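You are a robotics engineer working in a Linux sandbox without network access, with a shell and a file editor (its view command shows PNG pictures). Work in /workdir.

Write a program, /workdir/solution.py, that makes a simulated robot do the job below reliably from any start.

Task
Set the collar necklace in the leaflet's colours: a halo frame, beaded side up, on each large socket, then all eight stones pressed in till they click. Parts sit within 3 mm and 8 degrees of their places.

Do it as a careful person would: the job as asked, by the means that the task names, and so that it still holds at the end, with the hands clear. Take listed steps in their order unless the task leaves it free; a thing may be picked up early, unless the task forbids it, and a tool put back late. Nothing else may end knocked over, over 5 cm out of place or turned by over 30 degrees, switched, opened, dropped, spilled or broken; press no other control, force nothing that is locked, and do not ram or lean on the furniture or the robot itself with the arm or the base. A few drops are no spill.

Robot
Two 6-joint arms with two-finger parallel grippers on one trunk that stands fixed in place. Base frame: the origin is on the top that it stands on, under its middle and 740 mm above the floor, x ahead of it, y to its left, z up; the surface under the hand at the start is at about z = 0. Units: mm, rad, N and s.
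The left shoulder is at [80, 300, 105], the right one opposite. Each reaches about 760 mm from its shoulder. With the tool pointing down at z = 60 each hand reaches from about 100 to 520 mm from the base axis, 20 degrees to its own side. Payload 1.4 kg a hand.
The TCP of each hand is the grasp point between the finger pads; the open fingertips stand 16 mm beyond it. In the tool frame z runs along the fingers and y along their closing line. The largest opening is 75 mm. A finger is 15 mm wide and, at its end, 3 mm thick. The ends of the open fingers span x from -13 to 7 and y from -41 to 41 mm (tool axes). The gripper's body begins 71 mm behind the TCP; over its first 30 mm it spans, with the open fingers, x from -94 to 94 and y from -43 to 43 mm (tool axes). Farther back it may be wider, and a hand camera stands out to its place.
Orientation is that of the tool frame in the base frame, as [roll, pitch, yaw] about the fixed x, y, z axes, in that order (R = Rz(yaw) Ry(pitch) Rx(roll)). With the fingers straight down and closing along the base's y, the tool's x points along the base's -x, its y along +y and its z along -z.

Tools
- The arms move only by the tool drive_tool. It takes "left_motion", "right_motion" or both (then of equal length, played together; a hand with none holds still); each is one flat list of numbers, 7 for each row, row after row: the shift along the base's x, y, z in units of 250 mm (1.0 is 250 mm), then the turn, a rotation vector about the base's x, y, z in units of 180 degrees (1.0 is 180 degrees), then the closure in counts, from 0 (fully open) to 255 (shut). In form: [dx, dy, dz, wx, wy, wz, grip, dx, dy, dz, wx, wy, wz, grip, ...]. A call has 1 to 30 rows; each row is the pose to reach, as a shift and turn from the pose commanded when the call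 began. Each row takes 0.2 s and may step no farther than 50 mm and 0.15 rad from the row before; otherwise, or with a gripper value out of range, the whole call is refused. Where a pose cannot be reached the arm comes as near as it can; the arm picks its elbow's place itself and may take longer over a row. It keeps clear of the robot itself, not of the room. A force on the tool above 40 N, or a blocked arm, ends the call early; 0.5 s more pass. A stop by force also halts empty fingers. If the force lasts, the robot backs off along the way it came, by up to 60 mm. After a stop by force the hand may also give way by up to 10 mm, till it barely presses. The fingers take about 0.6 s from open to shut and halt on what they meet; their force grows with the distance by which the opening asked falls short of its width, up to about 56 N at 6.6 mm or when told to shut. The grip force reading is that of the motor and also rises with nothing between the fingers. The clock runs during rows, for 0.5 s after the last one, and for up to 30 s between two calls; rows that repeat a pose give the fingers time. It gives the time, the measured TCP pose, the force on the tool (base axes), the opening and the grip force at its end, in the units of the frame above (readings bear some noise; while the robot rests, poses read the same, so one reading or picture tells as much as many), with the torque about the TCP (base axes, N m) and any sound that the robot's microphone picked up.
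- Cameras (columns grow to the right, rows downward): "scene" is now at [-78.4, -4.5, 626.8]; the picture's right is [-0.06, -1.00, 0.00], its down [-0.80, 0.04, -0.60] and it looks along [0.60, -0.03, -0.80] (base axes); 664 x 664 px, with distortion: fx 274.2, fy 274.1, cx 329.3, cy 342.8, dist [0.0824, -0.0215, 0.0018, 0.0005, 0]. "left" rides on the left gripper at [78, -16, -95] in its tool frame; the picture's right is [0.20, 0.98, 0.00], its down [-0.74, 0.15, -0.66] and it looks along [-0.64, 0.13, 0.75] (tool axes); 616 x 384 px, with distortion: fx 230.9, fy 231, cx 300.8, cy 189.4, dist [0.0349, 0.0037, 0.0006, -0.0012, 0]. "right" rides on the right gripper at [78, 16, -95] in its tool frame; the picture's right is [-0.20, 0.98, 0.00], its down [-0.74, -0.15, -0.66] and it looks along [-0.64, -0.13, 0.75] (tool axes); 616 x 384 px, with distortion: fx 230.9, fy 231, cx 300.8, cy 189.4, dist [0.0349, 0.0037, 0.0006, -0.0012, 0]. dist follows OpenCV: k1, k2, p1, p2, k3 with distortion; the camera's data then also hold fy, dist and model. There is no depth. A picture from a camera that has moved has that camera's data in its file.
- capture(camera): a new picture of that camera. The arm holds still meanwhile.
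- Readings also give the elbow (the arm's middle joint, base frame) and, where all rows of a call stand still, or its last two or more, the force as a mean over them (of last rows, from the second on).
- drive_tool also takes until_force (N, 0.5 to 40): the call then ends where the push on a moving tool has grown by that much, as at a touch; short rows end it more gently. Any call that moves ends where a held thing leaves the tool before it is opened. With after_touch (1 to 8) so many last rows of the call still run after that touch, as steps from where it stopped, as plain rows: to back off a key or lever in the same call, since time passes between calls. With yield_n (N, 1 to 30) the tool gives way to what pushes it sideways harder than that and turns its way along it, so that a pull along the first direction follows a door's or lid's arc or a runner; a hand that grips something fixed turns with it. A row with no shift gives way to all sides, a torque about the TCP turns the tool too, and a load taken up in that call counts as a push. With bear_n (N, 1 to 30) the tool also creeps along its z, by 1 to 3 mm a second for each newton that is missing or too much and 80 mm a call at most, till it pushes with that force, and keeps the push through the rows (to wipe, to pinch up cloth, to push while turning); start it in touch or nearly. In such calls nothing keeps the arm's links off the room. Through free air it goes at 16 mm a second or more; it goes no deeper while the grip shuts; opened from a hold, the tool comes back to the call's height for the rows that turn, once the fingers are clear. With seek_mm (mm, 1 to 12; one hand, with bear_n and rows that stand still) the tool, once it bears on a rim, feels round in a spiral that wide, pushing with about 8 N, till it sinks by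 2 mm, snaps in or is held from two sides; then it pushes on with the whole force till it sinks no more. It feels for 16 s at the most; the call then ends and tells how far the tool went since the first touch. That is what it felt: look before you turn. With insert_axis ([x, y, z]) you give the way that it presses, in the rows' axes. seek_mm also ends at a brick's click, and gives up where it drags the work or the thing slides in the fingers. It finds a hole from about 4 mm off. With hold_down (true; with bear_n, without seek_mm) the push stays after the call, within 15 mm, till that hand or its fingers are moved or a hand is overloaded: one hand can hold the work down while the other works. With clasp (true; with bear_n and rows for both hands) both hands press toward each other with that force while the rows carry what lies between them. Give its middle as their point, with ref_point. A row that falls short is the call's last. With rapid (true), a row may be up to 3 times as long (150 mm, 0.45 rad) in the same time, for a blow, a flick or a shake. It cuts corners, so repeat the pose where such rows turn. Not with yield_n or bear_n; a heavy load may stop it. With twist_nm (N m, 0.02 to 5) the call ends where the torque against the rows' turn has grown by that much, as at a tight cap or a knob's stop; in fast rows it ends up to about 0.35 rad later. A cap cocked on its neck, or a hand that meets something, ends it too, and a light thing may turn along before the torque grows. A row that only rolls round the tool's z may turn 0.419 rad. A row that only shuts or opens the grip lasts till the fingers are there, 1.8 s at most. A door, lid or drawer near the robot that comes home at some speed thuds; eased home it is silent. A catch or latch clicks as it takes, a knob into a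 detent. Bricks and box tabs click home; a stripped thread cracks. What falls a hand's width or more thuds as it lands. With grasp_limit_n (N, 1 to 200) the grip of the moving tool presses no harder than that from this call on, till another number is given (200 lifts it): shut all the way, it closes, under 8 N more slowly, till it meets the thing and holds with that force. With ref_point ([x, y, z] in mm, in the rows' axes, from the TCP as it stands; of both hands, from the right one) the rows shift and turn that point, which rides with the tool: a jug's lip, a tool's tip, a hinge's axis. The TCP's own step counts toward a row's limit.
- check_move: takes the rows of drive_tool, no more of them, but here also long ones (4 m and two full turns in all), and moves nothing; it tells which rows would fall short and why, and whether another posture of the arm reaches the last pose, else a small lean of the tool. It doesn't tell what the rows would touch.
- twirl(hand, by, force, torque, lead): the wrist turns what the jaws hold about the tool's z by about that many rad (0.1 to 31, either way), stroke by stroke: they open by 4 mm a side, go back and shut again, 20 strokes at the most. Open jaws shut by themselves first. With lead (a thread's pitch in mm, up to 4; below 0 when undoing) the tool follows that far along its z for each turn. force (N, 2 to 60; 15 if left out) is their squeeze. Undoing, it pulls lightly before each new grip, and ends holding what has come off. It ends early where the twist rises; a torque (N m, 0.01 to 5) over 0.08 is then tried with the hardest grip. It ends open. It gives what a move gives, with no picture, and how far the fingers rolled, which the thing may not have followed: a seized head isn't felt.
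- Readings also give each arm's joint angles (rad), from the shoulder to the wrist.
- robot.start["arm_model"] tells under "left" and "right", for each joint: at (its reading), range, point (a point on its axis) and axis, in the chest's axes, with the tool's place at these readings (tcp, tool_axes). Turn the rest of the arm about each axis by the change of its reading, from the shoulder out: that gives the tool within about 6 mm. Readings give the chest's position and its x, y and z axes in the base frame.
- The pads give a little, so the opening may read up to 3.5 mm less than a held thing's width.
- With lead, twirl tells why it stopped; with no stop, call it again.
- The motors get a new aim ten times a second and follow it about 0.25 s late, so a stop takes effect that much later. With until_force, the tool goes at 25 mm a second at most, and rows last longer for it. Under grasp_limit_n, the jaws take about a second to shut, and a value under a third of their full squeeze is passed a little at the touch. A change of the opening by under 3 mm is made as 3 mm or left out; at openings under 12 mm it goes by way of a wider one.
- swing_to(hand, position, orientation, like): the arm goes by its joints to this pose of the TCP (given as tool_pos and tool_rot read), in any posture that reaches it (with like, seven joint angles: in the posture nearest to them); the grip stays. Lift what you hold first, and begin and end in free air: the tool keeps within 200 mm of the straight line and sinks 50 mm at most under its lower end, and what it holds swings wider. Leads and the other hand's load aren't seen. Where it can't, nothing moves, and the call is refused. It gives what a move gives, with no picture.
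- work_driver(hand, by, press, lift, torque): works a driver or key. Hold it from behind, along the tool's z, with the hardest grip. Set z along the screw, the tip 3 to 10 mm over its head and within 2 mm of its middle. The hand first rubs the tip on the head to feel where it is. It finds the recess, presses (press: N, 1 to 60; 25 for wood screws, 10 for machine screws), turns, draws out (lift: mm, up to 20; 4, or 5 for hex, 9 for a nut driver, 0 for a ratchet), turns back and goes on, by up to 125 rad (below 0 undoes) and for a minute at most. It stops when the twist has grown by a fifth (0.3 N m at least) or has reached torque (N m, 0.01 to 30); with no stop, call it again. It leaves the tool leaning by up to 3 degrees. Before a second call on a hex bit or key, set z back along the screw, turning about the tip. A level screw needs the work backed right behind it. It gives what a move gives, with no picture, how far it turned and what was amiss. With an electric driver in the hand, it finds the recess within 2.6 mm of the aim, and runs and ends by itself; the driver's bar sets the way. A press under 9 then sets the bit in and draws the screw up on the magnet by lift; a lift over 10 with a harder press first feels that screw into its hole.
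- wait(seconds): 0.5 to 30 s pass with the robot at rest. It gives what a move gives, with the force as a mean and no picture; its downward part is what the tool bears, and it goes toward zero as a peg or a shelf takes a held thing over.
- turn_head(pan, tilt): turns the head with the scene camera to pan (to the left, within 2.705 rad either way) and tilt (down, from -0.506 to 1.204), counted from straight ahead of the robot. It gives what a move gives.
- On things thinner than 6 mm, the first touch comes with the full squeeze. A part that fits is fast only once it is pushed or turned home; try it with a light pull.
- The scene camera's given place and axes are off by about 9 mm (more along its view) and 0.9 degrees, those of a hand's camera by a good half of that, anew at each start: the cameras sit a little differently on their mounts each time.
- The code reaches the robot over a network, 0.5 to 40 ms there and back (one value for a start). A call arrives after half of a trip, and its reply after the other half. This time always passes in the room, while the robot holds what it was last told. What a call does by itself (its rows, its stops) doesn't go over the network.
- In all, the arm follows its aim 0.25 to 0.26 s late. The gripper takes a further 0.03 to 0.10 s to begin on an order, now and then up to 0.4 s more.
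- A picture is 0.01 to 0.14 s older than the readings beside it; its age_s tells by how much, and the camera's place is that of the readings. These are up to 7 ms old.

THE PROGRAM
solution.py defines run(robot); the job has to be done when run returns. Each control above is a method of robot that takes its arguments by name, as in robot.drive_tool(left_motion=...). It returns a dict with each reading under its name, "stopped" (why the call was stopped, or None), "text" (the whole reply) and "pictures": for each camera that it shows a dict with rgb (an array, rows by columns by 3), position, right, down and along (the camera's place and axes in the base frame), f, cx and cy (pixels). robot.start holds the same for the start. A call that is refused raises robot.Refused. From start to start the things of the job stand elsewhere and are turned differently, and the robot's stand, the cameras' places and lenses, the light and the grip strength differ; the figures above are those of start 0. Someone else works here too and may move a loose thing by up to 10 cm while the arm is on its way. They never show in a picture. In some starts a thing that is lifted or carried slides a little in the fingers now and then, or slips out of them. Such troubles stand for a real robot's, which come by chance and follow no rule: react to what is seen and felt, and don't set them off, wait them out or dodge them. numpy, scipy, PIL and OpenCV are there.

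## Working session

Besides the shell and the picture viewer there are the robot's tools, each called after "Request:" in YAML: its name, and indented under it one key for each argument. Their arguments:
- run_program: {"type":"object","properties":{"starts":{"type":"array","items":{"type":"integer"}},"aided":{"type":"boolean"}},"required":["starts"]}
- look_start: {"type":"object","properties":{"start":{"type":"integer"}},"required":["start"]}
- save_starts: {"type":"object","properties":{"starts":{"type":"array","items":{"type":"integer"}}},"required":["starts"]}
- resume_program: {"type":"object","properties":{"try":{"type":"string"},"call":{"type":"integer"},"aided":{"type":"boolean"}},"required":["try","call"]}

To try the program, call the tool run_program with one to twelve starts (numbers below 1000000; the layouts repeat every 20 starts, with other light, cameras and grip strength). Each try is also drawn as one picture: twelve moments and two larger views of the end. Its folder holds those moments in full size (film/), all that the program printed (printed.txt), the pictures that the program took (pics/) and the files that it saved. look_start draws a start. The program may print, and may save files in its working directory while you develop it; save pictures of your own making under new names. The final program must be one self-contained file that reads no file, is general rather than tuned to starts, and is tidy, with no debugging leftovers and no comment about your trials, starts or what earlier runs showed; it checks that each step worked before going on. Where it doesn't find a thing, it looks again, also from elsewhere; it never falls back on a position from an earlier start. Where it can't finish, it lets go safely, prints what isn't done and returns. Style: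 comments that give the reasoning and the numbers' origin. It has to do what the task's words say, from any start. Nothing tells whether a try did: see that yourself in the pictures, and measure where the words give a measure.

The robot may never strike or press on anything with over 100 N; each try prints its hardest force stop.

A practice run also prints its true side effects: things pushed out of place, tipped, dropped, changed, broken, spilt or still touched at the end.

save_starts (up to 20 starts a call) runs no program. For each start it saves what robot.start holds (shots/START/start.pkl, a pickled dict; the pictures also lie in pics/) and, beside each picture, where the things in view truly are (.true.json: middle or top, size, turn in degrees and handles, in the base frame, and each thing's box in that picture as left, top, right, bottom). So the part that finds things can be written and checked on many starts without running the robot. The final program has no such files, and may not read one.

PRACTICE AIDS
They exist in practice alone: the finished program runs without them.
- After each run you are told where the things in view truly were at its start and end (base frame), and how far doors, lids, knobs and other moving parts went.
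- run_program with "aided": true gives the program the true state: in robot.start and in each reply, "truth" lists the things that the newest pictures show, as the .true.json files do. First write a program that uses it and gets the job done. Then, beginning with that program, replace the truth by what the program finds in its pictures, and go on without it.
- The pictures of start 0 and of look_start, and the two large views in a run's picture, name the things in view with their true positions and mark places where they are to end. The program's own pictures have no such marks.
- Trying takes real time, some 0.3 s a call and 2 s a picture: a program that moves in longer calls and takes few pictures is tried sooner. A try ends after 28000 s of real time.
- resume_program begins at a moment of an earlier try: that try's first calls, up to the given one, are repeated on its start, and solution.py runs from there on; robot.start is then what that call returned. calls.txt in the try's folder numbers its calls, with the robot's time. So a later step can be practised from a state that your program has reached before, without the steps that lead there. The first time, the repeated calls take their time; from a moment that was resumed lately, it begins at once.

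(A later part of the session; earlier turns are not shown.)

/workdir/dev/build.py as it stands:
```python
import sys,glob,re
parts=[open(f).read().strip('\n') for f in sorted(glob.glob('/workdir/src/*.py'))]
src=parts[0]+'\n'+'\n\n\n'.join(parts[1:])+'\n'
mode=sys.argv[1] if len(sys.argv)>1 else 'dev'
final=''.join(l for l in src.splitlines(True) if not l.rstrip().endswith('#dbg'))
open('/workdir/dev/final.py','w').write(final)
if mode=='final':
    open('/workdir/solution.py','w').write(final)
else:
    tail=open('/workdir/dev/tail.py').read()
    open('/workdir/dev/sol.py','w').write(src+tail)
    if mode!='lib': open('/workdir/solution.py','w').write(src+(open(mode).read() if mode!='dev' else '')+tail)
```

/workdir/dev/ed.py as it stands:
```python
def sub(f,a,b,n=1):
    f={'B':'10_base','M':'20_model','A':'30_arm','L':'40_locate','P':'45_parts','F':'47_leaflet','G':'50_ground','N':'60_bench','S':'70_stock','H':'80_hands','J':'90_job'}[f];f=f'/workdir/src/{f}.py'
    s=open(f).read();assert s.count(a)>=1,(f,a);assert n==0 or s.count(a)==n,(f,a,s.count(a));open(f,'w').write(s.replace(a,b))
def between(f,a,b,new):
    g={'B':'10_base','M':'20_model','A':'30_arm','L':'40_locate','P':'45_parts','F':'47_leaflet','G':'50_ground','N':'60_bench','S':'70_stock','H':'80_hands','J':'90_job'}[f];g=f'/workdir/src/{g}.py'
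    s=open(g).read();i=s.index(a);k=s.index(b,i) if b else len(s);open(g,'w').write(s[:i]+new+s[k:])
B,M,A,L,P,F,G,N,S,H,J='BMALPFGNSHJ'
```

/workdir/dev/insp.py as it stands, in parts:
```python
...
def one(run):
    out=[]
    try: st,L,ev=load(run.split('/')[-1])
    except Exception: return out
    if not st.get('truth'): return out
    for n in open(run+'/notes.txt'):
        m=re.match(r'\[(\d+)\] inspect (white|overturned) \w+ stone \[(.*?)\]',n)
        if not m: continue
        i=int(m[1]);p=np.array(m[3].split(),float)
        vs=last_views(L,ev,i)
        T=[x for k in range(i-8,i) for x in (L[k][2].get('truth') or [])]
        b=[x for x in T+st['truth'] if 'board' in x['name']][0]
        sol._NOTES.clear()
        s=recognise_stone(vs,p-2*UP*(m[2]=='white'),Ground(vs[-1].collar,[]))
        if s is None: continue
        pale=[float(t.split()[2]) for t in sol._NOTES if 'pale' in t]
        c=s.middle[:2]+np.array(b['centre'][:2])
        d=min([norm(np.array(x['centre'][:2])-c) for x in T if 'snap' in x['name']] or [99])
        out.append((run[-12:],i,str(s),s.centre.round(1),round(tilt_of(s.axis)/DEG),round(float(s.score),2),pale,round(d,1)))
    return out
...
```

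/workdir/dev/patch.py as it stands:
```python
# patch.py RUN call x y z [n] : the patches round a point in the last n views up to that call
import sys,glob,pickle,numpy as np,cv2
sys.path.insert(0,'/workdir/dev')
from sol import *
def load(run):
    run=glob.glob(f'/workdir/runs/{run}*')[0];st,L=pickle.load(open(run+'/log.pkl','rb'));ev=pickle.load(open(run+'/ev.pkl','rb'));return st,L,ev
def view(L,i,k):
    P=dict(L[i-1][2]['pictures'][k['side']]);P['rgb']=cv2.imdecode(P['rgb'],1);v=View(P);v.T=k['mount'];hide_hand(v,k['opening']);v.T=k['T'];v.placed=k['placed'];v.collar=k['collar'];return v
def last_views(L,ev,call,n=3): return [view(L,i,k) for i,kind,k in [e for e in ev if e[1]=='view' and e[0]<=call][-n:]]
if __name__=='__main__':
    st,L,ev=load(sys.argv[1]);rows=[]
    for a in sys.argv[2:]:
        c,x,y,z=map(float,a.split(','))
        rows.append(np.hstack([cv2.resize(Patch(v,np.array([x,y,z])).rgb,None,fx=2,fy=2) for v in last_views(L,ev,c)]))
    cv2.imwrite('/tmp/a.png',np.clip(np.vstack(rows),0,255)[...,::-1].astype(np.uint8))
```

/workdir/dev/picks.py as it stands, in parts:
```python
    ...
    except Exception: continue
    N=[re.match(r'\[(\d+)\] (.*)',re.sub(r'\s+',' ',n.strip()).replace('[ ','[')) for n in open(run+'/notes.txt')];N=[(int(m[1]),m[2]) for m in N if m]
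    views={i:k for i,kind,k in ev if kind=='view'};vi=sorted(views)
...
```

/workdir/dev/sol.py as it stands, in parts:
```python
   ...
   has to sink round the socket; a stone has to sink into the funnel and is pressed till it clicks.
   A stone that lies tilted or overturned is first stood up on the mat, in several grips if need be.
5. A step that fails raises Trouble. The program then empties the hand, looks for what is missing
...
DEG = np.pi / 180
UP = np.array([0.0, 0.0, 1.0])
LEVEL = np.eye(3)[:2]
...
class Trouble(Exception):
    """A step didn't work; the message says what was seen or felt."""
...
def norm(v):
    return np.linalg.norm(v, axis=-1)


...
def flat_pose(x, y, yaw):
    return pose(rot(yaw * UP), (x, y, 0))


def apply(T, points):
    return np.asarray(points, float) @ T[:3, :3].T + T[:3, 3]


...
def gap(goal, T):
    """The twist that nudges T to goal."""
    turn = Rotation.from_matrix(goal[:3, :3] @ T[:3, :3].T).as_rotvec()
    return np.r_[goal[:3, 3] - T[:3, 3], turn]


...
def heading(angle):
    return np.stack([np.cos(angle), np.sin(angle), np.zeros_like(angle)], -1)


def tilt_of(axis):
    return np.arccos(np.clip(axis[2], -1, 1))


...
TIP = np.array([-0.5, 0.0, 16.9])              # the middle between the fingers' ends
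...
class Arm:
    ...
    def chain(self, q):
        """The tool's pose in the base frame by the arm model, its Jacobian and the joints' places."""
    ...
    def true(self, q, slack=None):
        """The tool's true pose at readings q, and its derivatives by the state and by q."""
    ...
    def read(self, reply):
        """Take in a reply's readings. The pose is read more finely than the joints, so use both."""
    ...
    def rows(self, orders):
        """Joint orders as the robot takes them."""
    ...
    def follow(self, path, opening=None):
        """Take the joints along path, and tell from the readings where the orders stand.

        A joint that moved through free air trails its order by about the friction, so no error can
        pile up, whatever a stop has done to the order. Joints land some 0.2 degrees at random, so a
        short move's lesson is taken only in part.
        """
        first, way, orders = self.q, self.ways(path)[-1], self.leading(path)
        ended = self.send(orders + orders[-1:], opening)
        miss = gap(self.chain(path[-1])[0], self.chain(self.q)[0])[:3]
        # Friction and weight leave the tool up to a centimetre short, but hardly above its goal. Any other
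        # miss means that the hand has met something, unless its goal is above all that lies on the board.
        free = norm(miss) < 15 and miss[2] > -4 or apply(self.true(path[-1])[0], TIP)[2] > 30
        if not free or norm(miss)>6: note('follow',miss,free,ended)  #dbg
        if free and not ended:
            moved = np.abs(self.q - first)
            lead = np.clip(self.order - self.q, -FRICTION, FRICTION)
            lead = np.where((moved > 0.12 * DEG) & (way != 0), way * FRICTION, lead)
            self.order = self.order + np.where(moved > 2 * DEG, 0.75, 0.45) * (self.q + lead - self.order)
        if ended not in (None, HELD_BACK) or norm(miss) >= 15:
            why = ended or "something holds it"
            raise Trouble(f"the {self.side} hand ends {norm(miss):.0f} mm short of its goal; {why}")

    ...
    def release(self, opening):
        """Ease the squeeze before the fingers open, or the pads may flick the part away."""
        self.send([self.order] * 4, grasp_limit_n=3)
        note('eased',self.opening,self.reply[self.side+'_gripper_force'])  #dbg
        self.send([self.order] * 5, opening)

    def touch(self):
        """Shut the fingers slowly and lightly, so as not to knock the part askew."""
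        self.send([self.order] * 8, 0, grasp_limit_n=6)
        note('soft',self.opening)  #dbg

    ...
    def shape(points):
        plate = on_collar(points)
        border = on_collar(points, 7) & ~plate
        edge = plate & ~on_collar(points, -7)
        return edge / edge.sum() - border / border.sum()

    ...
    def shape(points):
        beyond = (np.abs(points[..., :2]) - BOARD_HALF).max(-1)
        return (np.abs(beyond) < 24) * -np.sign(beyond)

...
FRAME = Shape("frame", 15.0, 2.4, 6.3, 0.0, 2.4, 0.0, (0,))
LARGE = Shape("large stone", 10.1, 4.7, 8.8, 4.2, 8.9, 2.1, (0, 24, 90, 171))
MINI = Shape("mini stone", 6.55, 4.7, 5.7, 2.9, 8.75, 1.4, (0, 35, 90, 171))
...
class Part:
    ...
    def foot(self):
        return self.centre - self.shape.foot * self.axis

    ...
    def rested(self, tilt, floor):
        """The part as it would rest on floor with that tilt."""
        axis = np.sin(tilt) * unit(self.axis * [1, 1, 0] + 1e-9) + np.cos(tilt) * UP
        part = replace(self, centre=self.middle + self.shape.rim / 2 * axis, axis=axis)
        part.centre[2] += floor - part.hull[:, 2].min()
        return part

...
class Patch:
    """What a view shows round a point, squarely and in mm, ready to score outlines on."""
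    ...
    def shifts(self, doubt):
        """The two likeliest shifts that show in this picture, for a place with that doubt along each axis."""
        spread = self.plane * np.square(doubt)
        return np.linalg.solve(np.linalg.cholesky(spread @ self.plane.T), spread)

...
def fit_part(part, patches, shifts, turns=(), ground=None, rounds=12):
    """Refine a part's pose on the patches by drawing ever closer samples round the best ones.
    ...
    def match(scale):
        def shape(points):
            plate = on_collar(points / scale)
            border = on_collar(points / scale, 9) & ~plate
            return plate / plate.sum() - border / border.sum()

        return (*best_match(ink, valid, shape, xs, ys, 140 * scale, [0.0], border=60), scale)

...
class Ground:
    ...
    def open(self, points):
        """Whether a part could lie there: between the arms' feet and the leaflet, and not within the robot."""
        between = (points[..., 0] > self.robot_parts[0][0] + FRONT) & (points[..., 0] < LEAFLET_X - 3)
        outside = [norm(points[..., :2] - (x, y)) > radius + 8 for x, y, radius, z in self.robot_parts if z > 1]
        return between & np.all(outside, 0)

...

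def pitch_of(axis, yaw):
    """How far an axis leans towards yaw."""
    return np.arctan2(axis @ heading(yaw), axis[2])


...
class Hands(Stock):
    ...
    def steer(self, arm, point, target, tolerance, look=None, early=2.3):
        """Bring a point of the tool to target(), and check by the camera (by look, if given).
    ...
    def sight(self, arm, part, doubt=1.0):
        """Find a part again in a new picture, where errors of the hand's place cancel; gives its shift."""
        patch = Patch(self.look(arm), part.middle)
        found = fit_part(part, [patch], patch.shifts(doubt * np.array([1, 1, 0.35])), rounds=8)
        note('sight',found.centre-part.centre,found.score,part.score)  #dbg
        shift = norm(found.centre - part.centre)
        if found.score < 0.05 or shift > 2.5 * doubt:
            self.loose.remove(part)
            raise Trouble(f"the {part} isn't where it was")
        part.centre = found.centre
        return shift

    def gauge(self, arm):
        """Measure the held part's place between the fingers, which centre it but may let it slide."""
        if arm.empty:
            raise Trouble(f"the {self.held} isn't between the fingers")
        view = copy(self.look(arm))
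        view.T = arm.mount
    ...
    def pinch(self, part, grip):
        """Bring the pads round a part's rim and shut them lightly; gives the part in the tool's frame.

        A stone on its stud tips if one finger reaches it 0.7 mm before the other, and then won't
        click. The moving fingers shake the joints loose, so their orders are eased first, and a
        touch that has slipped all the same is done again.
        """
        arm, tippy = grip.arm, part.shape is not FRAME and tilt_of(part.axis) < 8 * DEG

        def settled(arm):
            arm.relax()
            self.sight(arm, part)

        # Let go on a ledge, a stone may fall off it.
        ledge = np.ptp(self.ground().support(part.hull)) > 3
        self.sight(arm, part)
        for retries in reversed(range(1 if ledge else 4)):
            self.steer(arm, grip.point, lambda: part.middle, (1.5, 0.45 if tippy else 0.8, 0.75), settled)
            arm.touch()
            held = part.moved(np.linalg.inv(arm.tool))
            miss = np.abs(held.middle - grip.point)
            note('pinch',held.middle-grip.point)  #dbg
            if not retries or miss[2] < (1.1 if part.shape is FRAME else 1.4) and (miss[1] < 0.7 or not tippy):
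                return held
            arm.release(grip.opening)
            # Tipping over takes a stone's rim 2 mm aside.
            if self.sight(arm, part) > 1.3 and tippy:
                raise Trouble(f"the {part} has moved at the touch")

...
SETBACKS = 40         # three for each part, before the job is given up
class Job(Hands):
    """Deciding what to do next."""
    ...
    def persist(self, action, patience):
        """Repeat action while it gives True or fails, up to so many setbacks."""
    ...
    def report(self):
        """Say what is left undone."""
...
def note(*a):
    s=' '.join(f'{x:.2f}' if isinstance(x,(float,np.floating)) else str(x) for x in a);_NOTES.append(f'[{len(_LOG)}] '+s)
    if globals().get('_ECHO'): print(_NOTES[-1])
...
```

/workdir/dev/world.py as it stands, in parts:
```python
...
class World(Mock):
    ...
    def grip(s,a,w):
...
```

Request:
run_program:
  starts: [511]
  aided: true

```text
start 511: the program ran to its end; ended at 1404 s after 1082 calls; force stops 0; side effects: none; picture: runs/057_start511/film.png
truly, at the start (base frame, mm): gold halo frame middle [387.0, 283.0, 17.0], turned -90.0 degrees; black halo frame middle [387.0, 339.0, 17.0], turned -90.0 degrees; gold halo frame middle [387.0, -43.0, 17.0], turned -90.0 degrees; black halo frame middle [387.0, 13.0, 17.0], turned -90.0 degrees; gold halo frame middle [331.0, 339.0, 17.0], turned -90.0 degrees; teal snap stone middle [493.0, 219.0, 15.0], turned -40.0 degrees; pink snap stone middle [375.0, 218.0, 15.0], turned -155.0 degrees; purple snap stone middle [478.0, 101.0, 15.0], turned 53.0 degrees; pink snap stone middle [282.0, -82.0, 15.0], turned 38.0 degrees; teal snap stone middle [131.0, 33.0, 7.0], turned 148.0 degrees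; white mini snap middle [244.0, 136.0, 14.0], turned 132.0 degrees; red mini snap middle [195.0, -10.0, 6.0], turned -8.0 degrees; white mini snap middle [479.0, 154.0, 14.0], turned 54.0 degrees; necklace project board middle [367.0, 148.0, 9.0], turned -90.0 degrees; collar necklace middle [363.0, 148.0, 11.0], turned -90.0 degrees; necklace leaflet middle [637.0, 148.0, 133.0], turned -90.0 degrees
truly, at the end (base frame, mm): gold halo frame middle [312.0, 148.0, 12.0], turned -94.0 degrees; black halo frame middle [323.0, 185.0, 12.0], turned -38.0 degrees; gold halo frame middle [345.0, 79.0, 12.0], turned -161.0 degrees; black halo frame middle [320.0, 109.0, 12.0], turned -179.0 degrees; gold halo frame middle [348.0, 214.0, 12.0], turned -93.0 degrees; teal snap stone middle [348.0, 214.0, 17.0], turned 30.0 degrees; pink snap stone middle [322.0, 185.0, 17.0], turned -140.0 degrees; purple snap stone middle [312.0, 147.0, 17.0], turned 119.0 degrees; pink snap stone middle [321.0, 109.0, 17.0], turned 6.0 degrees; teal snap stone middle [345.0, 79.0, 17.0], turned -129.0 degrees; white mini snap middle [283.0, 110.0, 16.0], turned 111.0 degrees; red mini snap middle [277.0, 148.0, 16.0], turned -69.0 degrees; white mini snap middle [285.0, 186.0, 16.0], turned 59.0 degrees; collar necklace middle [361.0, 146.0, 11.0], turned -91.0 degrees; necklace project board middle [367.0, 148.0, 9.0], turned -90.0 degrees; necklace leaflet middle [637.0, 148.0, 133.0], turned -90.0 degrees
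Setback: the left hand stays 2.7 mm off its aim.
Setback: the purple large stone has moved at the touch.
Setback: the white mini stone isn't where it was.
Setback: the white mini stone has moved at the touch.
All five frames are laid and all eight stones have clicked.
calls 1082 real s 929 cpu 181
```

```bash
cd /workdir && cat > /tmp/t1.py <<'EOF'
import sys;sys.path.insert(0,'/workdir/dev')
from patch import *
st,L,ev=load('057_start511')
N=open('/workdir/runs/057_start511/notes.txt').read().split('\n')
for i,n in enumerate(N):
    if 'moved at the touch' in n or 'stays' in n or 'follow' in n: print('\n'.join(x[:200] for x in N[i-6:i+1]));print()
c=[r for n,k,r in L if n=='capture'][100]
print([t for t in c['truth'] if 'stone' in str(t)][:1] if isinstance(c['truth'],list) else list(c['truth']))
EOF
python3 /tmp/t1.py | cut -c1-600
```

```text
[17] travel left [135.11 100.92  55.  ] depth -7.41 1
[20] travel left [ 39.88 102.9   55.  ] depth -25.17 0
[22] travel left [-62.9  110.12  55.  ] depth -11.18 0
[28] travel left [-170.92  125.11   55.  ] depth -3.19 0
[33] travel left [-176.03  226.03   55.  ] depth -3.82 2
[36] travel left [-62.9  230.12  55.  ] depth -5.83 0
[37] follow [3.6  0.83 5.04] True None

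[63] travel right [-29.08   6.28  65.  ] depth -3.90 0
[65] travel right [-40.38 -21.    65.  ] depth -30.61 0
[67] travel right [ -66.03 -226.03   55.  ] depth -22.68 0
[69] travel right [  39.88 -222.9    55.  ] depth -23.77 0
[71] travel right [ 130.   -220.25   55.  ] depth -27.62 0
[73] travel right [-180.12 -222.9    55.  ] depth -15.73 0
[74] follow [-3.75 -2.97 -4.73] True None

[75] pale 0.77 144
[75] pale 0.04 72
[75] pale 0.53 108
[75] pale 0.04 72
[75] pale 0.00 108
[79] travel right [-110.31 -483.63  125.  ] depth -4.68 0
[80] follow [3.36 2.58 4.47] True None

[425] sight [ 0.09 -0.06  0.01] 0.54 0.54
[429] sight [-0.09  0.23 -0.01] 0.60 0.54
[433] sight [ 0.08 -0.12  0.01] 0.60 0.54
[437] sight [0.06 0.16 0.  ] 0.59 0.54
[440] sight [-0.07 -0.08 -0.  ] 0.61 0.54
[443] sight [-0.   -0.06  0.  ] 0.67 0.54
[443] !!  the left hand stays 2.7 mm off its aim

[550] sight [ 0.02 -0.29 -0.02] 0.66 0.49
[550] steer 27 [ 1.03 -0.3   1.28]
[551] soft 19.30
[551] pinch [-0.26 -1.23 -1.12]
[552] eased 19.30 6.50
[554] sight [-1.78  0.12 -0.01] 0.59 0.49
[554] !!  the purple large stone has moved at the touch

[562] inspect purple large stone [109.57 -46.1   15.71] -> ('purple large stone', array([109.28, -46.94,  16.9 ]), 0, 0.72)
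[562] == handle purple large stone [109.28 -46.94  16.9 ] 0.00 -> 2
[565] travel left [-112.35  186.37  125.  ] depth -2.83 0
[567] grip purple large stone 1.47 ('left', -80, 0, 1.2, 1.4, 9)
[568] travel left [109.58 -48.62  28.7 ] depth -3.81 0
[571] sight [ 0.1   0.66 -0.04] 0.72 0.72
[572] follow [-0.71 -0.3  -4.22] False None

[617] gauge [ 1.06 -0.01 11.73] [ 0.18  0.19 -0.08] 0.35 w 18.50 free [-0.12  0.08 -0.04] [ 0.  -1.4  0. ] 0.36
[617] stud down 2 0 [-0.31  0.11 -3.11]
[618] press 12 None [-53.09  -1.96   9.42] [-0.7, 1.2, 11.6] None
[619] press 18 snap [-53.18  -1.79   8.01] [1.3, -0.2, 15.6] None
[622] eased 19.30 6.00
[625] travel left [-112.35  186.37  125.  ] depth -2.86 0
[626] follow [-2.06 -0.12 -6.71] True None

[631] travel right [ -73.33 -233.22   38.  ] depth -16.49 0
[634] inspect pink large stone [ -85.02 -230.09   16.9 ] -> ('pink large stone', array([ -84.85, -229.99,   16.9 ]), 0, 0.79)
[634] == handle pink large stone [ -84.85 -229.99   16.9 ] 0.00 -> 3
[634] grip pink large stone 1.62 ('left', 45, 0, 1.2, 1.4, 9)
[635] travel right [-110.31 -483.63  125.  ] depth -6.54 0
[637] travel left [ -83.65 -228.78   28.7 ] depth -4.22 0
[638] follow [1.85 0.96 7.11] True None

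[867] sight [-0.02 -0.08 -0.01] 0.53 0.36
[867] steer 1 [-0.19 -0.49 -0.58]
[868] soft 12.60
[868] pinch [0.49 1.16 0.44]
[869] eased 12.60 6.30
[871] sight [ 2.12 -0.38 -0.04] 0.58 0.36
[871] !!  the white mini stone has moved at the touch

[869] eased 12.60 6.30
[871] sight [ 2.12 -0.38 -0.04] 0.58 0.36
[871] !!  the white mini stone has moved at the touch
[877] travel left [-169.68 -169.37   38.  ] depth -12.99 0
[884] travel left [-112.35  186.37  125.  ] depth -1.48 0
[887] travel right [-166.76 -147.2    38.  ] depth -5.28 0
[888] follow [4.58 1.79 5.84] True None

[967] travel left [-119.8   -23.57   38.  ] depth -7.32 0
[969] pale 0.98 108
[969] inspect white mini stone [-122.93  -11.88   16.75] -> ('white mini stone', array([-123.1 ,  -12.14,   16.75]), 0, 0.63)
[969] == handle white mini stone [-123.1   -12.14   16.75] 0.00 -> 7
[969] grip white mini stone 0.61 ('left', -25, 0, 1.2, 1.4, 9)
[970] travel left [-121.56  -12.86   27.25] depth -8.04 0
[971] follow [-0.24 -1.15  6.56] True None

[1017] travel left [123.6   -5.49  38.  ] depth -16.28 0
[1019] travel left [123.6   15.47  38.  ] depth -18.23 0
[1021] pale 0.99 108
[1021] inspect white mini stone [117.55   4.99  16.7 ] -> ('white mini stone', array([117.82,   5.2 ,  16.75]), 0, 0.46)
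[1021] == handle white mini stone [117.82   5.2   16.75] 0.00 -> 5
[1023] travel left [-112.35  186.37  125.  ] depth -2.95 0
[1024] follow [-2.4   0.15 -5.74] True None

[1045] steer 10 [ 0.42 -0.03 -0.57]
[1046] soft 12.60
[1046] pinch [0.05 0.05 0.05]
[1048] gauge [-0.15  0.01 12.92] [-0.99  0.01 -0.08] 0.23 w 11.80 free [-0.14 -0.3   0.  ] [ 0.   -3.32  0.  ] 0.31
[1050] gauge [-0.61 -0.36 13.07] [-0.46 -0.37  0.15] 0.23 w 11.80 free [ 0.05 -0.04 -0.  ] [ 0.   -2.03  0.  ] 0.26
[1050] travel left [-81.01  37.72  30.96] depth -14.33 0
[1051] follow [-1.97  0.98 -5.62] True None

[1080] pale 1.00 144
[1080] check 5 ('white mini stone', array([-0.11,  0.  ,  0.4 ]), 0, 0.3)
[1080] check 6 ('red mini stone', array([-0.09, -0.  ,  0.4 ]), 0, 0.65)
[1080] pale 1.00 108
[1080] check 7 ('white mini stone', array([ 0.09, -0.23,  0.4 ]), 0, 0.47)
[1081] travel left [-112.35  186.37  125.  ] depth -2.85 0
[1082] follow [-3.12  0.69 -6.72] True None

[{'name': 'teal snap stone', 'centre': [493.0, 219.0, 15.0], 'size': [20.0, 20.0, 13.0], 'yaw': -39.0, 'tilt': 0, 'foot_top_z': [8.0, 21.0]}]
```

```bash
cd /workdir && cat > /tmp/e2.py <<'EOF'
import sys;sys.path.insert(0,'/workdir/dev')
from ed import *
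between(A,"        miss = gap(self.chain(path[-1])[0]","        if free and not ended",'''        way_to_go, miss = (norm(gap(self.chain(path[-1])[0], self.chain(q)[0])[:3]) for q in (first, self.q))
        # Friction and weight leave the tool up to a centimetre short. If it misses by more, or by most of
        # its way, it has met something, unless its goal is above all that lies on the board.
        free = miss < np.clip(0.7 * way_to_go, 4, 15) or apply(self.true(path[-1])[0], TIP)[2] > 30
        if not free or miss>8: note('follow',way_to_go,miss,free,ended)  #dbg
''')
sub(A,"or norm(miss) >= 15:","or miss >= 15:")
sub(A,"hand ends {norm(miss):.0f} mm short","hand ends {miss:.0f} mm short")
EOF
python3 /tmp/e2.py && python3 dev/build.py dev && cat > dev/tips.py <<'EOF'
# dataset of sights of upright stones with their true tilt
import sys,re,os;sys.path.insert(0,'/workdir/dev')
from patch import *
vec=lambda s:np.array([float(x) for x in re.findall(r'\[(.*?)\]',s)[0].split()])
out=[]
for run in sorted(sum((glob.glob(f'/workdir/runs/{r}_*') for r in ('028','032','036','038','053','054','055','057')),[])):
    if not os.path.exists(run+'/ev.pkl'): continue
    st,L,ev=load(run.split('/')[-1]);views={i:k for i,kind,k in ev if kind=='view'}
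    part=None;eased=False
    for n in open(run+'/notes.txt'):
        m=re.match(r'\[(\d+)\] (.*)',n)
        if not m: continue
        i,t=int(m[1]),m[2]
        if t.startswith('== handle'):
            w=t.split();part=None;eased=False
            tilt=float(t[t.find(']')+1:].split()[0])
            if w[3] in('large','mini') and tilt<8 and w[2]!='overturned': part=Part(LARGE if w[3]=='large' else MINI,w[2],vec(t),UP)
        elif t.startswith('eased'): eased=True
        elif t.startswith('gauge') or t.startswith('!!'): part=None
        elif t.startswith('sight') and part and i in views:
            part=replace(part,centre=part.centre+vec(t),score=float(t.split()[-2]))
            tr=L[i-1][2].get('truth') or []
            b=[x for x in st.get('truth',[]) if 'board' in x['name']]
            if not b: continue
            B=flat_pose(*b[0]['centre'][:2],(b[0]['yaw']+90)*DEG);p=apply(B,part.middle)
            c=[x for x in tr if 'snap' in x['name']]
            if not c: continue
            x=min(c,key=lambda x:norm((x['centre']-p)[:2]))
            if norm((x['centre']-p)[:2])>8: continue
            v=view(L,i,views[i])
            if eased or x['tilt']>5 or i%7==0:
                P=Patch(v,part.middle)
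                out.append(dict(run=run.split('/')[-1],i=i,part=vars(part)|{'shape':part.shape.name},eased=eased,tilt=x['tilt'],patch=vars(P),tool=v.T@np.linalg.inv(views[i]['mount']),shift=norm(vec(t))))
            eased=False
    print(run,len(out),flush=True)
pickle.dump(out,open('/tmp/tips.pkl','wb'))
print(len(out),sum(o['eased'] for o in out),[(o['run'],o['i'],o['tilt'],o['eased'],round(o['shift'],1)) for o in out if o['tilt']>5])
EOF
timeout 560 python3 dev/tips.py | tail -3 | cut -c1-3000
```

```text
/workdir/runs/055_start425 376
/workdir/runs/057_start511 392
392 56 [('028_start245', 618, 6, False, np.float64(0.4)), ('028_start245', 622, 6, False, np.float64(0.2)), ('028_start245', 628, 6, False, np.float64(0.1)), ('028_start245', 630, 6, False, np.float64(0.2)), ('028_start245', 633, 6, False, np.float64(0.2)), ('032_start263', 483, 7, False, np.float64(0.2)), ('032_start263', 488, 7, False, np.float64(0.2)), ('032_start263', 496, 7, False, np.float64(0.1)), ('036_start283', 453, 6, False, np.float64(0.3)), ('036_start283', 457, 6, False, np.float64(0.3)), ('036_start283', 460, 6, False, np.float64(0.1)), ('036_start283', 467, 6, False, np.float64(0.2)), ('036_start285', 904, 6, False, np.float64(0.1)), ('036_start285', 908, 6, False, np.float64(0.2)), ('036_start285', 911, 6, False, np.float64(0.1)), ('036_start285', 1159, 35, True, np.float64(1.7)), ('036_start285', 1170, 35, False, np.float64(0.1)), ('036_start291', 629, 24, True, np.float64(2.1)), ('036_start291', 632, 24, False, np.float64(0.4)), ('036_start291', 636, 24, False, np.float64(0.6)), ('036_start291', 639, 24, False, np.float64(0.2)), ('036_start291', 642, 24, False, np.float64(0.4)), ('036_start291', 645, 24, False, np.float64(0.4)), ('038_start296', 876, 34, True, np.float64(2.0)), ('038_start296',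 886, 34, False, np.float64(0.2)), ('053_start405', 596, 6, False, np.float64(0.4)), ('053_start405', 602, 6, False, np.float64(0.1)), ('053_start405', 606, 6, False, np.float64(0.1)), ('053_start418', 1025, 35, True, np.float64(3.6)), ('054_start423', 1124, 6, False, np.float64(0.9)), ('054_start423', 1128, 6, False, np.float64(0.9)), ('054_start423', 1136, 6, False, np.float64(0.4)), ('054_start423', 1139, 6, False, np.float64(0.4)), ('055_start424', 238, 35, True, np.float64(1.5))]
```

```bash
cd /workdir && cat > dev/tips2.py <<'EOF'
import sys,time;sys.path.insert(0,'/workdir/dev')
from patch import *
out=pickle.load(open('/tmp/tips.pkl','rb'));rows=[]
t0=time.time()
for o in out:
    if not(o['eased'] or o['tilt']>10 or o['i']%21==0): continue
    P=Patch.__new__(Patch);P.__dict__=o['patch'];d=dict(o['part']);d['shape']=LARGE if 'large' in d['shape'] else MINI;part=Part(**d)
    floor=part.foot[2]
    up=fit_part(part,[P],P.shifts(np.array([1,1,.35])),rounds=8)
    tips=[replace(up,axis=heading(a),centre=up.middle+heading(a)*2.35).rested(part.shape.rests[1]*DEG,floor) for a in np.arange(6)*np.pi/3]
    tips=[fit_part(t,[P],P.shifts(np.array([1.5,1.5,.35])),[0.3*UP],rounds=8) for t in tips]
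    b=max(tips,key=lambda t:t.score)
    free=fit_part(up,[P],P.shifts(np.array([1,1,.35])),0.25*LEVEL,rounds=10)
    rows.append((o['tilt'],o['eased'],part.colour,up.score,b.score,b.score/up.score,tilt_of(free.axis)/DEG,free.score/up.score,o['shift'],o['run'],o['i']))
print((time.time()-t0)/len(rows))
for r in sorted(rows,key=lambda r:-r[5])[:34]: print(*[f'{x:.2f}' if isinstance(x,float) else x for x in r])
print('pos');
for r in rows:
    if r[0]>10: print(*[f'{x:.2f}' if isinstance(x,float) else x for x in r])
print(len(rows))
EOF
python3 dev/tips2.py
```

```text
0.056530376275380455
24 True pink 0.19 0.61 3.12 24.50 3.14 2.11 036_start291 629
24 False pink 0.20 0.61 3.06 25.25 3.11 0.60 036_start291 636
24 False pink 0.22 0.60 2.79 21.29 3.13 0.37 036_start291 645
24 False pink 0.20 0.57 2.77 19.04 3.04 0.20 036_start291 639
24 False pink 0.21 0.59 2.74 23.37 2.74 0.37 036_start291 642
24 False pink 0.21 0.58 2.73 20.79 2.87 0.42 036_start291 632
35 True white 0.19 0.52 2.69 37.91 2.81 3.62 053_start418 1025
35 True white 0.26 0.46 1.75 16.76 1.42 1.49 055_start424 238
34 False white 0.34 0.58 1.71 33.17 1.73 0.23 038_start296 886
0 True white 0.26 0.41 1.57 8.31 1.66 0.35 053_start418 804
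34 True white 0.35 0.53 1.54 31.81 1.54 1.98 038_start296 876
0 False white 0.33 0.47 1.43 7.75 1.36 0.36 028_start242 1155
0 False white 0.39 0.50 1.27 6.75 1.32 0.30 036_start285 1029
0 False red 0.26 0.33 1.26 17.30 1.43 0.28 038_start298 924
0 False white 0.19 0.23 1.20 6.66 1.42 0.05 053_start406 966
0 False white 0.25 0.30 1.19 20.71 1.16 0.34 036_start286 798
35 False white 0.30 0.36 1.18 18.62 1.37 0.09 036_start285 1170
35 True white 0.27 0.31 1.18 19.88 1.26 1.73 036_start285 1159
0 False red 0.28 0.32 1.14 15.48 1.62 0.33 053_start418 903
0 False white 0.33 0.36 1.09 10.41 1.30 0.21 055_start424 315
0 False white 0.33 0.33 1.02 10.18 1.33 0.28 028_start241 693
0 False white 0.29 0.30 1.02 5.44 1.41 0.15 055_start424 987
0 False purple 0.29 0.29 1.00 9.48 1.11 0.36 028_start246 546
0 True white 0.25 0.25 1.00 6.01 1.26 1.19 053_start406 988
0 True white 0.29 0.28 0.97 4.57 1.28 1.11 036_start282 877
0 False red 0.65 0.63 0.97 8.07 1.26 0.28 053_start416 924
0 False white 0.35 0.33 0.94 11.35 1.21 0.52 036_start285 1134
0 True white 0.27 0.25 0.93 4.49 1.24 0.23 053_start418 1011
7 False pink 0.52 0.48 0.92 7.94 1.56 0.22 032_start263 483
0 True white 0.22 0.20 0.91 4.80 1.22 0.78 053_start406 1012
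0 False white 0.37 0.34 0.91 5.27 1.11 0.44 036_start285 1155
0 False white 0.57 0.51 0.90 4.32 1.04 0.15 054_start422 2016
6 False pink 0.44 0.40 0.90 8.55 1.41 0.15 028_start245 630
0 False red 0.57 0.50 0.86 7.80 1.27 0.19 032_start274 840
pos
35 True white 0.27 0.31 1.18 19.88 1.26 1.73 036_start285 1159
35 False white 0.30 0.36 1.18 18.62 1.37 0.09 036_start285 1170
24 True pink 0.19 0.61 3.12 24.50 3.14 2.11 036_start291 629
24 False pink 0.21 0.58 2.73 20.79 2.87 0.42 036_start291 632
24 False pink 0.20 0.61 3.06 25.25 3.11 0.60 036_start291 636
24 False pink 0.20 0.57 2.77 19.04 3.04 0.20 036_start291 639
24 False pink 0.21 0.59 2.74 23.37 2.74 0.37 036_start291 642
24 False pink 0.22 0.60 2.79 21.29 3.13 0.37 036_start291 645
34 True white 0.35 0.53 1.54 31.81 1.54 1.98 038_start296 876
34 False white 0.34 0.58 1.71 33.17 1.73 0.23 038_start296 886
35 True white 0.19 0.52 2.69 37.91 2.81 3.62 053_start418 1025
35 True white 0.26 0.46 1.75 16.76 1.42 1.49 055_start424 238
168
```

```bash
cd /workdir && python3 - <<'EOF'
s=open('dev/tips.py').read()
a=s.index("            if eased or x['tilt']>5");b=s.index("            eased=False\n    print")
s=s[:a]+"""            P=Patch(v,part.middle);free=fit_part(part,[P],P.shifts(np.array([1,1,.35])),0.25*LEVEL,rounds=10)
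            out.append((x['tilt'],part.colour,round(part.score,2),round(tilt_of(free.axis)/DEG),round(float(free.score/part.score),2),run.split('/')[-1],i))
"""+s[b:s.index("pickle.dump")]+"""
print(len(out))
for o in sorted(out,key=lambda o:-o[4]):
    if o[0]>10 or o[3]>13 and o[4]>1.5: print(*o)
"""
s=s.replace("    print(run,len(out),flush=True)\n","")
open('dev/tips3.py','w').write(s)
EOF
timeout 560 python3 dev/tips3.py
```

```text
2295
24 pink 0.21 21 3.23 036_start291 645
24 pink 0.2 18 3.1 036_start291 629
24 pink 0.2 25 3.08 036_start291 636
24 pink 0.21 19 2.96 036_start291 639
24 pink 0.21 21 2.92 036_start291 632
24 pink 0.21 18 2.83 036_start291 642
35 white 0.2 38 2.74 053_start418 1025
0 red 0.19 16 2.03 053_start418 894
0 red 0.14 22 1.89 032_start278 936
34 white 0.33 33 1.77 038_start296 886
0 red 0.26 16 1.77 053_start418 911
0 white 0.32 19 1.75 054_start423 1585
0 red 0.24 14 1.73 038_start298 935
0 red 0.22 14 1.72 038_start298 928
0 red 0.22 16 1.7 038_start292 916
0 red 0.26 14 1.65 038_start298 939
0 white 0.3 19 1.62 054_start423 1589
0 white 0.38 16 1.6 054_start423 1581
0 teal 0.28 14 1.56 032_start274 134
0 red 0.29 23 1.54 053_start412 992
0 red 0.27 15 1.52 032_start269 820
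34 white 0.35 32 1.52 038_start296 876
0 red 0.31 19 1.52 053_start412 976
35 white 0.29 19 1.43 036_start285 1170
35 white 0.27 10 1.34 055_start424 238
35 white 0.27 20 1.25 036_start285 1159
```

```bash
cd /workdir && cat > /tmp/e3.py <<'EOF'
import sys;sys.path.insert(0,'/workdir/dev')
from ed import *
sub(H,'''        part.centre = found.centre
        return shift
''','''        part.centre = found.centre
        if balanced(part):
            # A stone that has tipped off its stud may seem to stand where it stood, but fits far better tilted.
            tilted = fit_part(found, [patch], patch.shifts((1, 1, 0.35)), 0.25 * LEVEL, rounds=10)
            if tilt_of(tilted.axis) > 15 * DEG and tilted.score > 2 * found.score:
                raise Trouble(f"the {part} has tipped over")
        return shift
''')
sub(H,"arm, tippy = grip.arm, part.shape is not FRAME and tilt_of(part.axis) < 8 * DEG","arm, tippy = grip.arm, balanced(part)")
sub(H,'''def pitch_of(axis, yaw):''','''def balanced(part):
    """Whether this is a stone that stands upright on its stud."""
    return part.shape is not FRAME and tilt_of(part.axis) < 8 * DEG


def pitch_of(axis, yaw):''')
EOF
python3 /tmp/e3.py && python3 dev/build.py dev && python3 dev/lint.py | tail -3; cat dev/exp19.py; grep -n "" runs/057_start511/notes.txt | sed -n '/\[41[0-9]\]/,/\[445\]/p' | cut -c1-200
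```

```text
Job unused [] set()
undefined self top
2502 lines []
def run(robot):
    # drop test: the fingers lose some parts in mid-carry
    job=Job(robot);rng=np.random.default_rng(int(abs(robot.start['left_tool_pos'][2])*10))
    todo={FRAME:2,LARGE:2,MINI:1};follow=Arm.follow
    def dropping(arm,path,opening=None):
        h=job.held
        if h and not arm.empty and todo[h.shape] and job.tag in('seat','down') and len(path)>3 and rng.random()<.45:
            todo[h.shape]-=1;n=int(rng.integers(1,len(path)))
            follow(arm,path[:n]);note('DROP',h,apply(arm.tool,h.centre))
            arm.send([arm.order]*4,span(h),grasp_limit_n=200);arm.send([arm.order]*4,0)
            return follow(arm,path[n:])
        return follow(arm,path,opening)
    Arm.follow=dropping
    job.persist(job.step,SETBACKS);job.persist(job.retire,5);job.report()
244:[411] sight [ 0.24 -0.07  0.02] 0.54 0.54
245:[416] sight [-0.06 -0.05 -0.  ] 0.59 0.54
246:[419] sight [-0.11 -0.04 -0.01] 0.52 0.54
247:[422] sight [-0.04 -0.05 -0.  ] 0.54 0.54
248:[425] sight [ 0.09 -0.06  0.01] 0.54 0.54
249:[429] sight [-0.09  0.23 -0.01] 0.60 0.54
250:[433] sight [ 0.08 -0.12  0.01] 0.60 0.54
251:[437] sight [0.06 0.16 0.  ] 0.59 0.54
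252:[440] sight [-0.07 -0.08 -0.  ] 0.61 0.54
253:[443] sight [-0.   -0.06  0.  ] 0.67 0.54
254:[443] !!  the left hand stays 2.7 mm off its aim
255:[445] travel left [ 15.51 -11.41  38.  ] depth -16.70 0
```

```bash
cd /workdir && cat > dev/exp21.py <<'EOF'
def run(robot):
    # tip test: large stones are tipped by an off-centre touch and gripped askew without the checks
    global balanced
    job=Job(robot);todo=[4];pinch=Job.pinch;real=balanced
    def tipping(self,part,grip):
        global balanced
        if part.shape is LARGE and real(part) and todo[0]:
            todo[0]-=1;arm=grip.arm;balanced=lambda p:False
            try:
                self.steer(arm,grip.point,lambda:part.middle+(2.6,-2.6)[todo[0]%2]*grip.R[:,1]+0.6*UP,(1.5,.6,.75))
                arm.touch();arm.release(grip.opening);self.sight(arm,part,2.0)
                note('TIP',[(t['name'],t['tilt']) for t in robot.truth if 'snap' in t['name'] and t['tilt']>5])
                if todo[0]==0: balanced=real
                return pinch(self,part,grip)
            finally: balanced=real
        return pinch(self,part,grip)
    Job.pinch=tipping
    job.persist(job.step,SETBACKS);job.persist(job.retire,5);job.report()
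EOF
cat dev/build.py; python3 dev/build.py dev/exp21.py
```

```text
import sys,glob,re
parts=[open(f).read().strip('\n') for f in sorted(glob.glob('/workdir/src/*.py'))]
src=parts[0]+'\n'+'\n\n\n'.join(parts[1:])+'\n'
mode=sys.argv[1] if len(sys.argv)>1 else 'dev'
final=''.join(l for l in src.splitlines(True) if not l.rstrip().endswith('#dbg'))
open('/workdir/dev/final.py','w').write(final)
if mode=='final':
    open('/workdir/solution.py','w').write(final)
else:
    tail=open('/workdir/dev/tail.py').read()
    open('/workdir/dev/sol.py','w').write(src+tail)
    if mode!='lib': open('/workdir/solution.py','w').write(src+(open(mode).read() if mode!='dev' else '')+tail)
```

Request:
run_program:
  starts: [431,432,433,434]
  aided: true

```text
start 431: the program ran to its end; ended at 1216 s after 948 calls; force stops 0; side effects: none; picture: runs/058_start431/film.png
truly, at the start (base frame, mm): gold halo frame middle [387.0, 283.0, 17.0], turned -90.0 degrees; black halo frame middle [387.0, 339.0, 17.0], turned -90.0 degrees; gold halo frame middle [387.0, -43.0, 17.0], turned -90.0 degrees; black halo frame middle [387.0, 13.0, 17.0], turned -90.0 degrees; gold halo frame middle [331.0, 339.0, 17.0], turned -90.0 degrees; teal snap stone middle [493.0, 219.0, 15.0], turned -40.0 degrees; pink snap stone middle [375.0, 218.0, 15.0], turned -155.0 degrees; purple snap stone middle [478.0, 101.0, 15.0], turned 53.0 degrees; pink snap stone middle [282.0, -82.0, 15.0], turned 38.0 degrees; teal snap stone middle [131.0, 33.0, 7.0], turned 148.0 degrees; white mini snap middle [244.0, 136.0, 14.0], turned 132.0 degrees; red mini snap middle [195.0, -10.0, 6.0], turned -8.0 degrees; white mini snap middle [479.0, 154.0, 14.0], turned 54.0 degrees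; necklace project board middle [367.0, 148.0, 9.0], turned -90.0 degrees; collar necklace middle [363.0, 148.0, 11.0], turned -90.0 degrees; necklace leaflet middle [637.0, 148.0, 133.0], turned -90.0 degrees
truly, at the end (base frame, mm): gold halo frame middle [314.0, 145.0, 12.0], turned -90.0 degrees; black halo frame middle [322.0, 182.0, 12.0], turned -44.0 degrees; gold halo frame middle [348.0, 77.0, 12.0], turned -171.0 degrees; black halo frame middle [323.0, 107.0, 12.0], turned -174.0 degrees; gold halo frame middle [348.0, 212.0, 12.0], turned -90.0 degrees; teal snap stone middle [347.0, 212.0, 17.0], turned -3.0 degrees; pink snap stone middle [322.0, 182.0, 17.0], turned -172.0 degrees; purple snap stone middle [314.0, 144.0, 17.0], turned -62.0 degrees; pink snap stone middle [323.0, 107.0, 17.0], turned -32.0 degrees; teal snap stone middle [348.0, 78.0, 17.0], turned -156.0 degrees; white mini snap middle [285.0, 106.0, 16.0], turned 157.0 degrees; red mini snap middle [279.0, 144.0, 16.0], turned 32.0 degrees; white mini snap middle [285.0, 183.0, 16.0], turned 125.0 degrees; collar necklace middle [362.0, 145.0, 11.0], turned -90.0 degrees; necklace project board middle [367.0, 148.0, 9.0], turned -90.0 degrees; necklace leaflet middle [637.0, 148.0, 133.0], turned -90.0 degrees
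Setback: the left hand ends 79 mm short of its goal; stopped in row 7 (left hand): the held thing left the tool; the commanded pose is now the measured one.
All five frames are laid and all eight stones have clicked.
calls 948 real s 791 cpu 154

start 432: the program ran to its end; ended at 2051 s after 1578 calls; force stops 0; side effects: none; picture: runs/058_start432/film.png
truly, at the start (base frame, mm): gold halo frame middle [337.0, 83.0, 17.0], turned -90.0 degrees; black halo frame middle [337.0, 139.0, 17.0], turned -90.0 degrees; gold halo frame middle [337.0, -243.0, 17.0], turned -90.0 degrees; black halo frame middle [337.0, -187.0, 17.0], turned -90.0 degrees; gold halo frame middle [281.0, 139.0, 17.0], turned -90.0 degrees; teal snap stone middle [330.0, 2.0, 15.0], turned -177.0 degrees; pink snap stone middle [399.0, -6.0, 15.0], turned -179.0 degrees; purple snap stone middle [387.0, -259.0, 15.0], turned -148.0 degrees; pink snap stone middle [205.0, -235.0, 15.0], turned -5.0 degrees; teal snap stone middle [91.0, 89.0, 7.0], turned -160.0 degrees; red mini snap middle [157.0, -243.0, 6.0], turned -4.0 degrees; white mini snap middle [357.0, -102.0, 14.0], turned -39.0 degrees; necklace project board middle [317.0, -52.0, 9.0], turned -90.0 degrees; collar necklace middle [313.0, -52.0, 11.0], turned -90.0 degrees; necklace leaflet middle [587.0, -52.0, 133.0], turned -90.0 degrees
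truly, at the end (base frame, mm): gold halo frame middle [267.0, -52.0, 12.0], turned -92.0 degrees; black halo frame middle [276.0, -15.0, 12.0], turned -104.0 degrees; gold halo frame middle [302.0, -119.0, 12.0], turned -151.0 degrees; black halo frame middle [277.0, -90.0, 12.0], turned -82.0 degrees; gold halo frame middle [301.0, 15.0, 12.0], turned -75.0 degrees; teal snap stone middle [302.0, -119.0, 17.0], turned -159.0 degrees; pink snap stone middle [276.0, -14.0, 17.0], turned -104.0 degrees; purple snap stone middle [267.0, -52.0, 17.0], turned -170.0 degrees; pink snap stone middle [276.0, -90.0, 17.0], turned -172.0 degrees; teal snap stone middle [301.0, 15.0, 17.0], turned -153.0 degrees; white mini snap middle [239.0, -14.0, 16.0], turned -13.0 degrees; red mini snap middle [232.0, -52.0, 16.0], turned -151.0 degrees; white mini snap middle [239.0, -91.0, 16.0], turned -36.0 degrees; collar necklace middle [316.0, -52.0, 11.0], turned -90.0 degrees; necklace project board middle [317.0, -52.0, 9.0], turned -90.0 degrees; necklace leaflet middle [587.0, -52.0, 133.0], turned -90.0 degrees
Setback: the right hand meets something 9.5 mm over its aim.
Setback: the right hand ends 2 mm short of its goal; stopped in row 2 (right hand): the held thing left the tool; the commanded pose is now the measured one.
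Setback: the overturned large stone isn't where it was.
Setback: the right hand meets something 2.3 mm over its aim.
Setback: the red mini stone isn't where it was.
Setback: the white mini stone isn't where it was.
All five frames are laid and all eight stones have clicked.
calls 1578 real s 1333 cpu 247

start 433: the program ran to its end; ended at 1324 s after 1098 calls; force stops 0; side effects: none; picture: runs/058_start433/film.png
truly, at the start (base frame, mm): gold halo frame middle [337.0, 133.0, 17.0], turned -90.0 degrees; black halo frame middle [337.0, 189.0, 17.0], turned -90.0 degrees; gold halo frame middle [337.0, -193.0, 17.0], turned -90.0 degrees; black halo frame middle [337.0, -137.0, 17.0], turned -90.0 degrees; gold halo frame middle [281.0, 189.0, 17.0], turned -90.0 degrees; teal snap stone middle [403.0, -112.0, 15.0], turned -101.0 degrees; pink snap stone middle [278.0, -78.0, 15.0], turned -35.0 degrees; purple snap stone middle [442.0, 104.0, 15.0], turned 101.0 degrees; pink snap stone middle [119.0, 116.0, 7.0], turned 65.0 degrees; teal snap stone middle [137.0, 182.0, 7.0], turned -43.0 degrees; white mini snap middle [224.0, -26.0, 14.0], turned -23.0 degrees; red mini snap middle [197.0, 130.0, 14.0], turned 156.0 degrees; white mini snap middle [366.0, -9.0, 14.0], turned 156.0 degrees; necklace project board middle [317.0, -2.0, 9.0], turned -90.0 degrees; collar necklace middle [313.0, -2.0, 11.0], turned -90.0 degrees; necklace leaflet middle [587.0, -2.0, 133.0], turned -90.0 degrees
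truly, at the end (base frame, mm): gold halo frame middle [263.0, -3.0, 12.0], turned -95.0 degrees; black halo frame middle [272.0, 35.0, 12.0], turned -91.0 degrees; gold halo frame middle [297.0, -70.0, 12.0], turned -66.0 degrees; black halo frame middle [273.0, -41.0, 12.0], turned -85.0 degrees; gold halo frame middle [296.0, 65.0, 12.0], turned -99.0 degrees; teal snap stone middle [298.0, -70.0, 17.0], turned -146.0 degrees; pink snap stone middle [272.0, -41.0, 17.0], turned -7.0 degrees; purple snap stone middle [263.0, -3.0, 17.0], turned 79.0 degrees; pink snap stone middle [271.0, 35.0, 17.0], turned 77.0 degrees; teal snap stone middle [296.0, 65.0, 17.0], turned -77.0 degrees; white mini snap middle [235.0, -42.0, 16.0], turned 39.0 degrees; red mini snap middle [228.0, -3.0, 16.0], turned -175.0 degrees; white mini snap middle [234.0, 35.0, 16.0], turned 146.0 degrees; collar necklace middle [311.0, -2.0, 11.0], turned -89.0 degrees; necklace project board middle [317.0, -2.0, 9.0], turned -90.0 degrees
Setback: the purple large stone has tipped over.
Setback: the purple large stone isn't where it was.
All five frames are laid and all eight stones have clicked.
calls 1098 real s 859 cpu 155

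start 434: the program ran to its end; ended at 1356 s after 1123 calls; force stops 0; side effects: none; picture: runs/058_start434/film.png
truly, at the start (base frame, mm): gold halo frame middle [337.0, -67.0, 17.0], turned -90.0 degrees; black halo frame middle [337.0, -11.0, 17.0], turned -90.0 degrees; gold halo frame middle [337.0, -393.0, 17.0], turned -90.0 degrees; black halo frame middle [337.0, -337.0, 17.0], turned -90.0 degrees; gold halo frame middle [281.0, -11.0, 17.0], turned -90.0 degrees; teal snap stone middle [278.0, -267.0, 15.0], turned 16.0 degrees; pink snap stone middle [336.0, -270.0, 15.0], turned 100.0 degrees; purple snap stone middle [438.0, -237.0, 15.0], turned -85.0 degrees; pink snap stone middle [187.0, -20.0, 15.0], turned 120.0 degrees; teal snap stone middle [189.0, -225.0, 15.0], turned 125.0 degrees; white mini snap middle [256.0, -142.0, 14.0], turned 60.0 degrees; red mini snap middle [250.0, -102.0, 14.0], turned -163.0 degrees; white mini snap middle [388.0, 1.0, 14.0], turned 39.0 degrees; necklace project board middle [317.0, -202.0, 9.0], turned -90.0 degrees; collar necklace middle [313.0, -202.0, 11.0], turned -90.0 degrees; necklace leaflet middle [587.0, -202.0, 133.0], turned -90.0 degrees
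truly, at the end (base frame, mm): gold halo frame middle [265.0, -201.0, 12.0], turned -6.0 degrees; black halo frame middle [274.0, -164.0, 12.0], turned 0.0 degrees; gold halo frame middle [299.0, -269.0, 12.0], turned -135.0 degrees; black halo frame middle [274.0, -239.0, 12.0], turned -55.0 degrees; gold halo frame middle [298.0, -134.0, 12.0], turned -47.0 degrees; teal snap stone middle [298.0, -134.0, 17.0], turned -5.0 degrees; pink snap stone middle [274.0, -239.0, 17.0], turned 90.0 degrees; purple snap stone middle [265.0, -201.0, 17.0], turned -165.0 degrees; pink snap stone middle [273.0, -164.0, 17.0], turned 147.0 degrees; teal snap stone middle [299.0, -268.0, 17.0], turned 151.0 degrees; white mini snap middle [236.0, -240.0, 16.0], turned -83.0 degrees; red mini snap middle [230.0, -202.0, 16.0], turned -159.0 degrees; white mini snap middle [236.0, -163.0, 16.0], turned 81.0 degrees; collar necklace middle [313.0, -201.0, 11.0], turned -90.0 degrees; necklace project board middle [317.0, -202.0, 9.0], turned -90.0 degrees; necklace leaflet middle [587.0, -202.0, 133.0], turned -90.0 degrees
Setback: the pink large stone doesn't find socket 2.
All five frames are laid and all eight stones have clicked.
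calls 1123 real s 856 cpu 144
```

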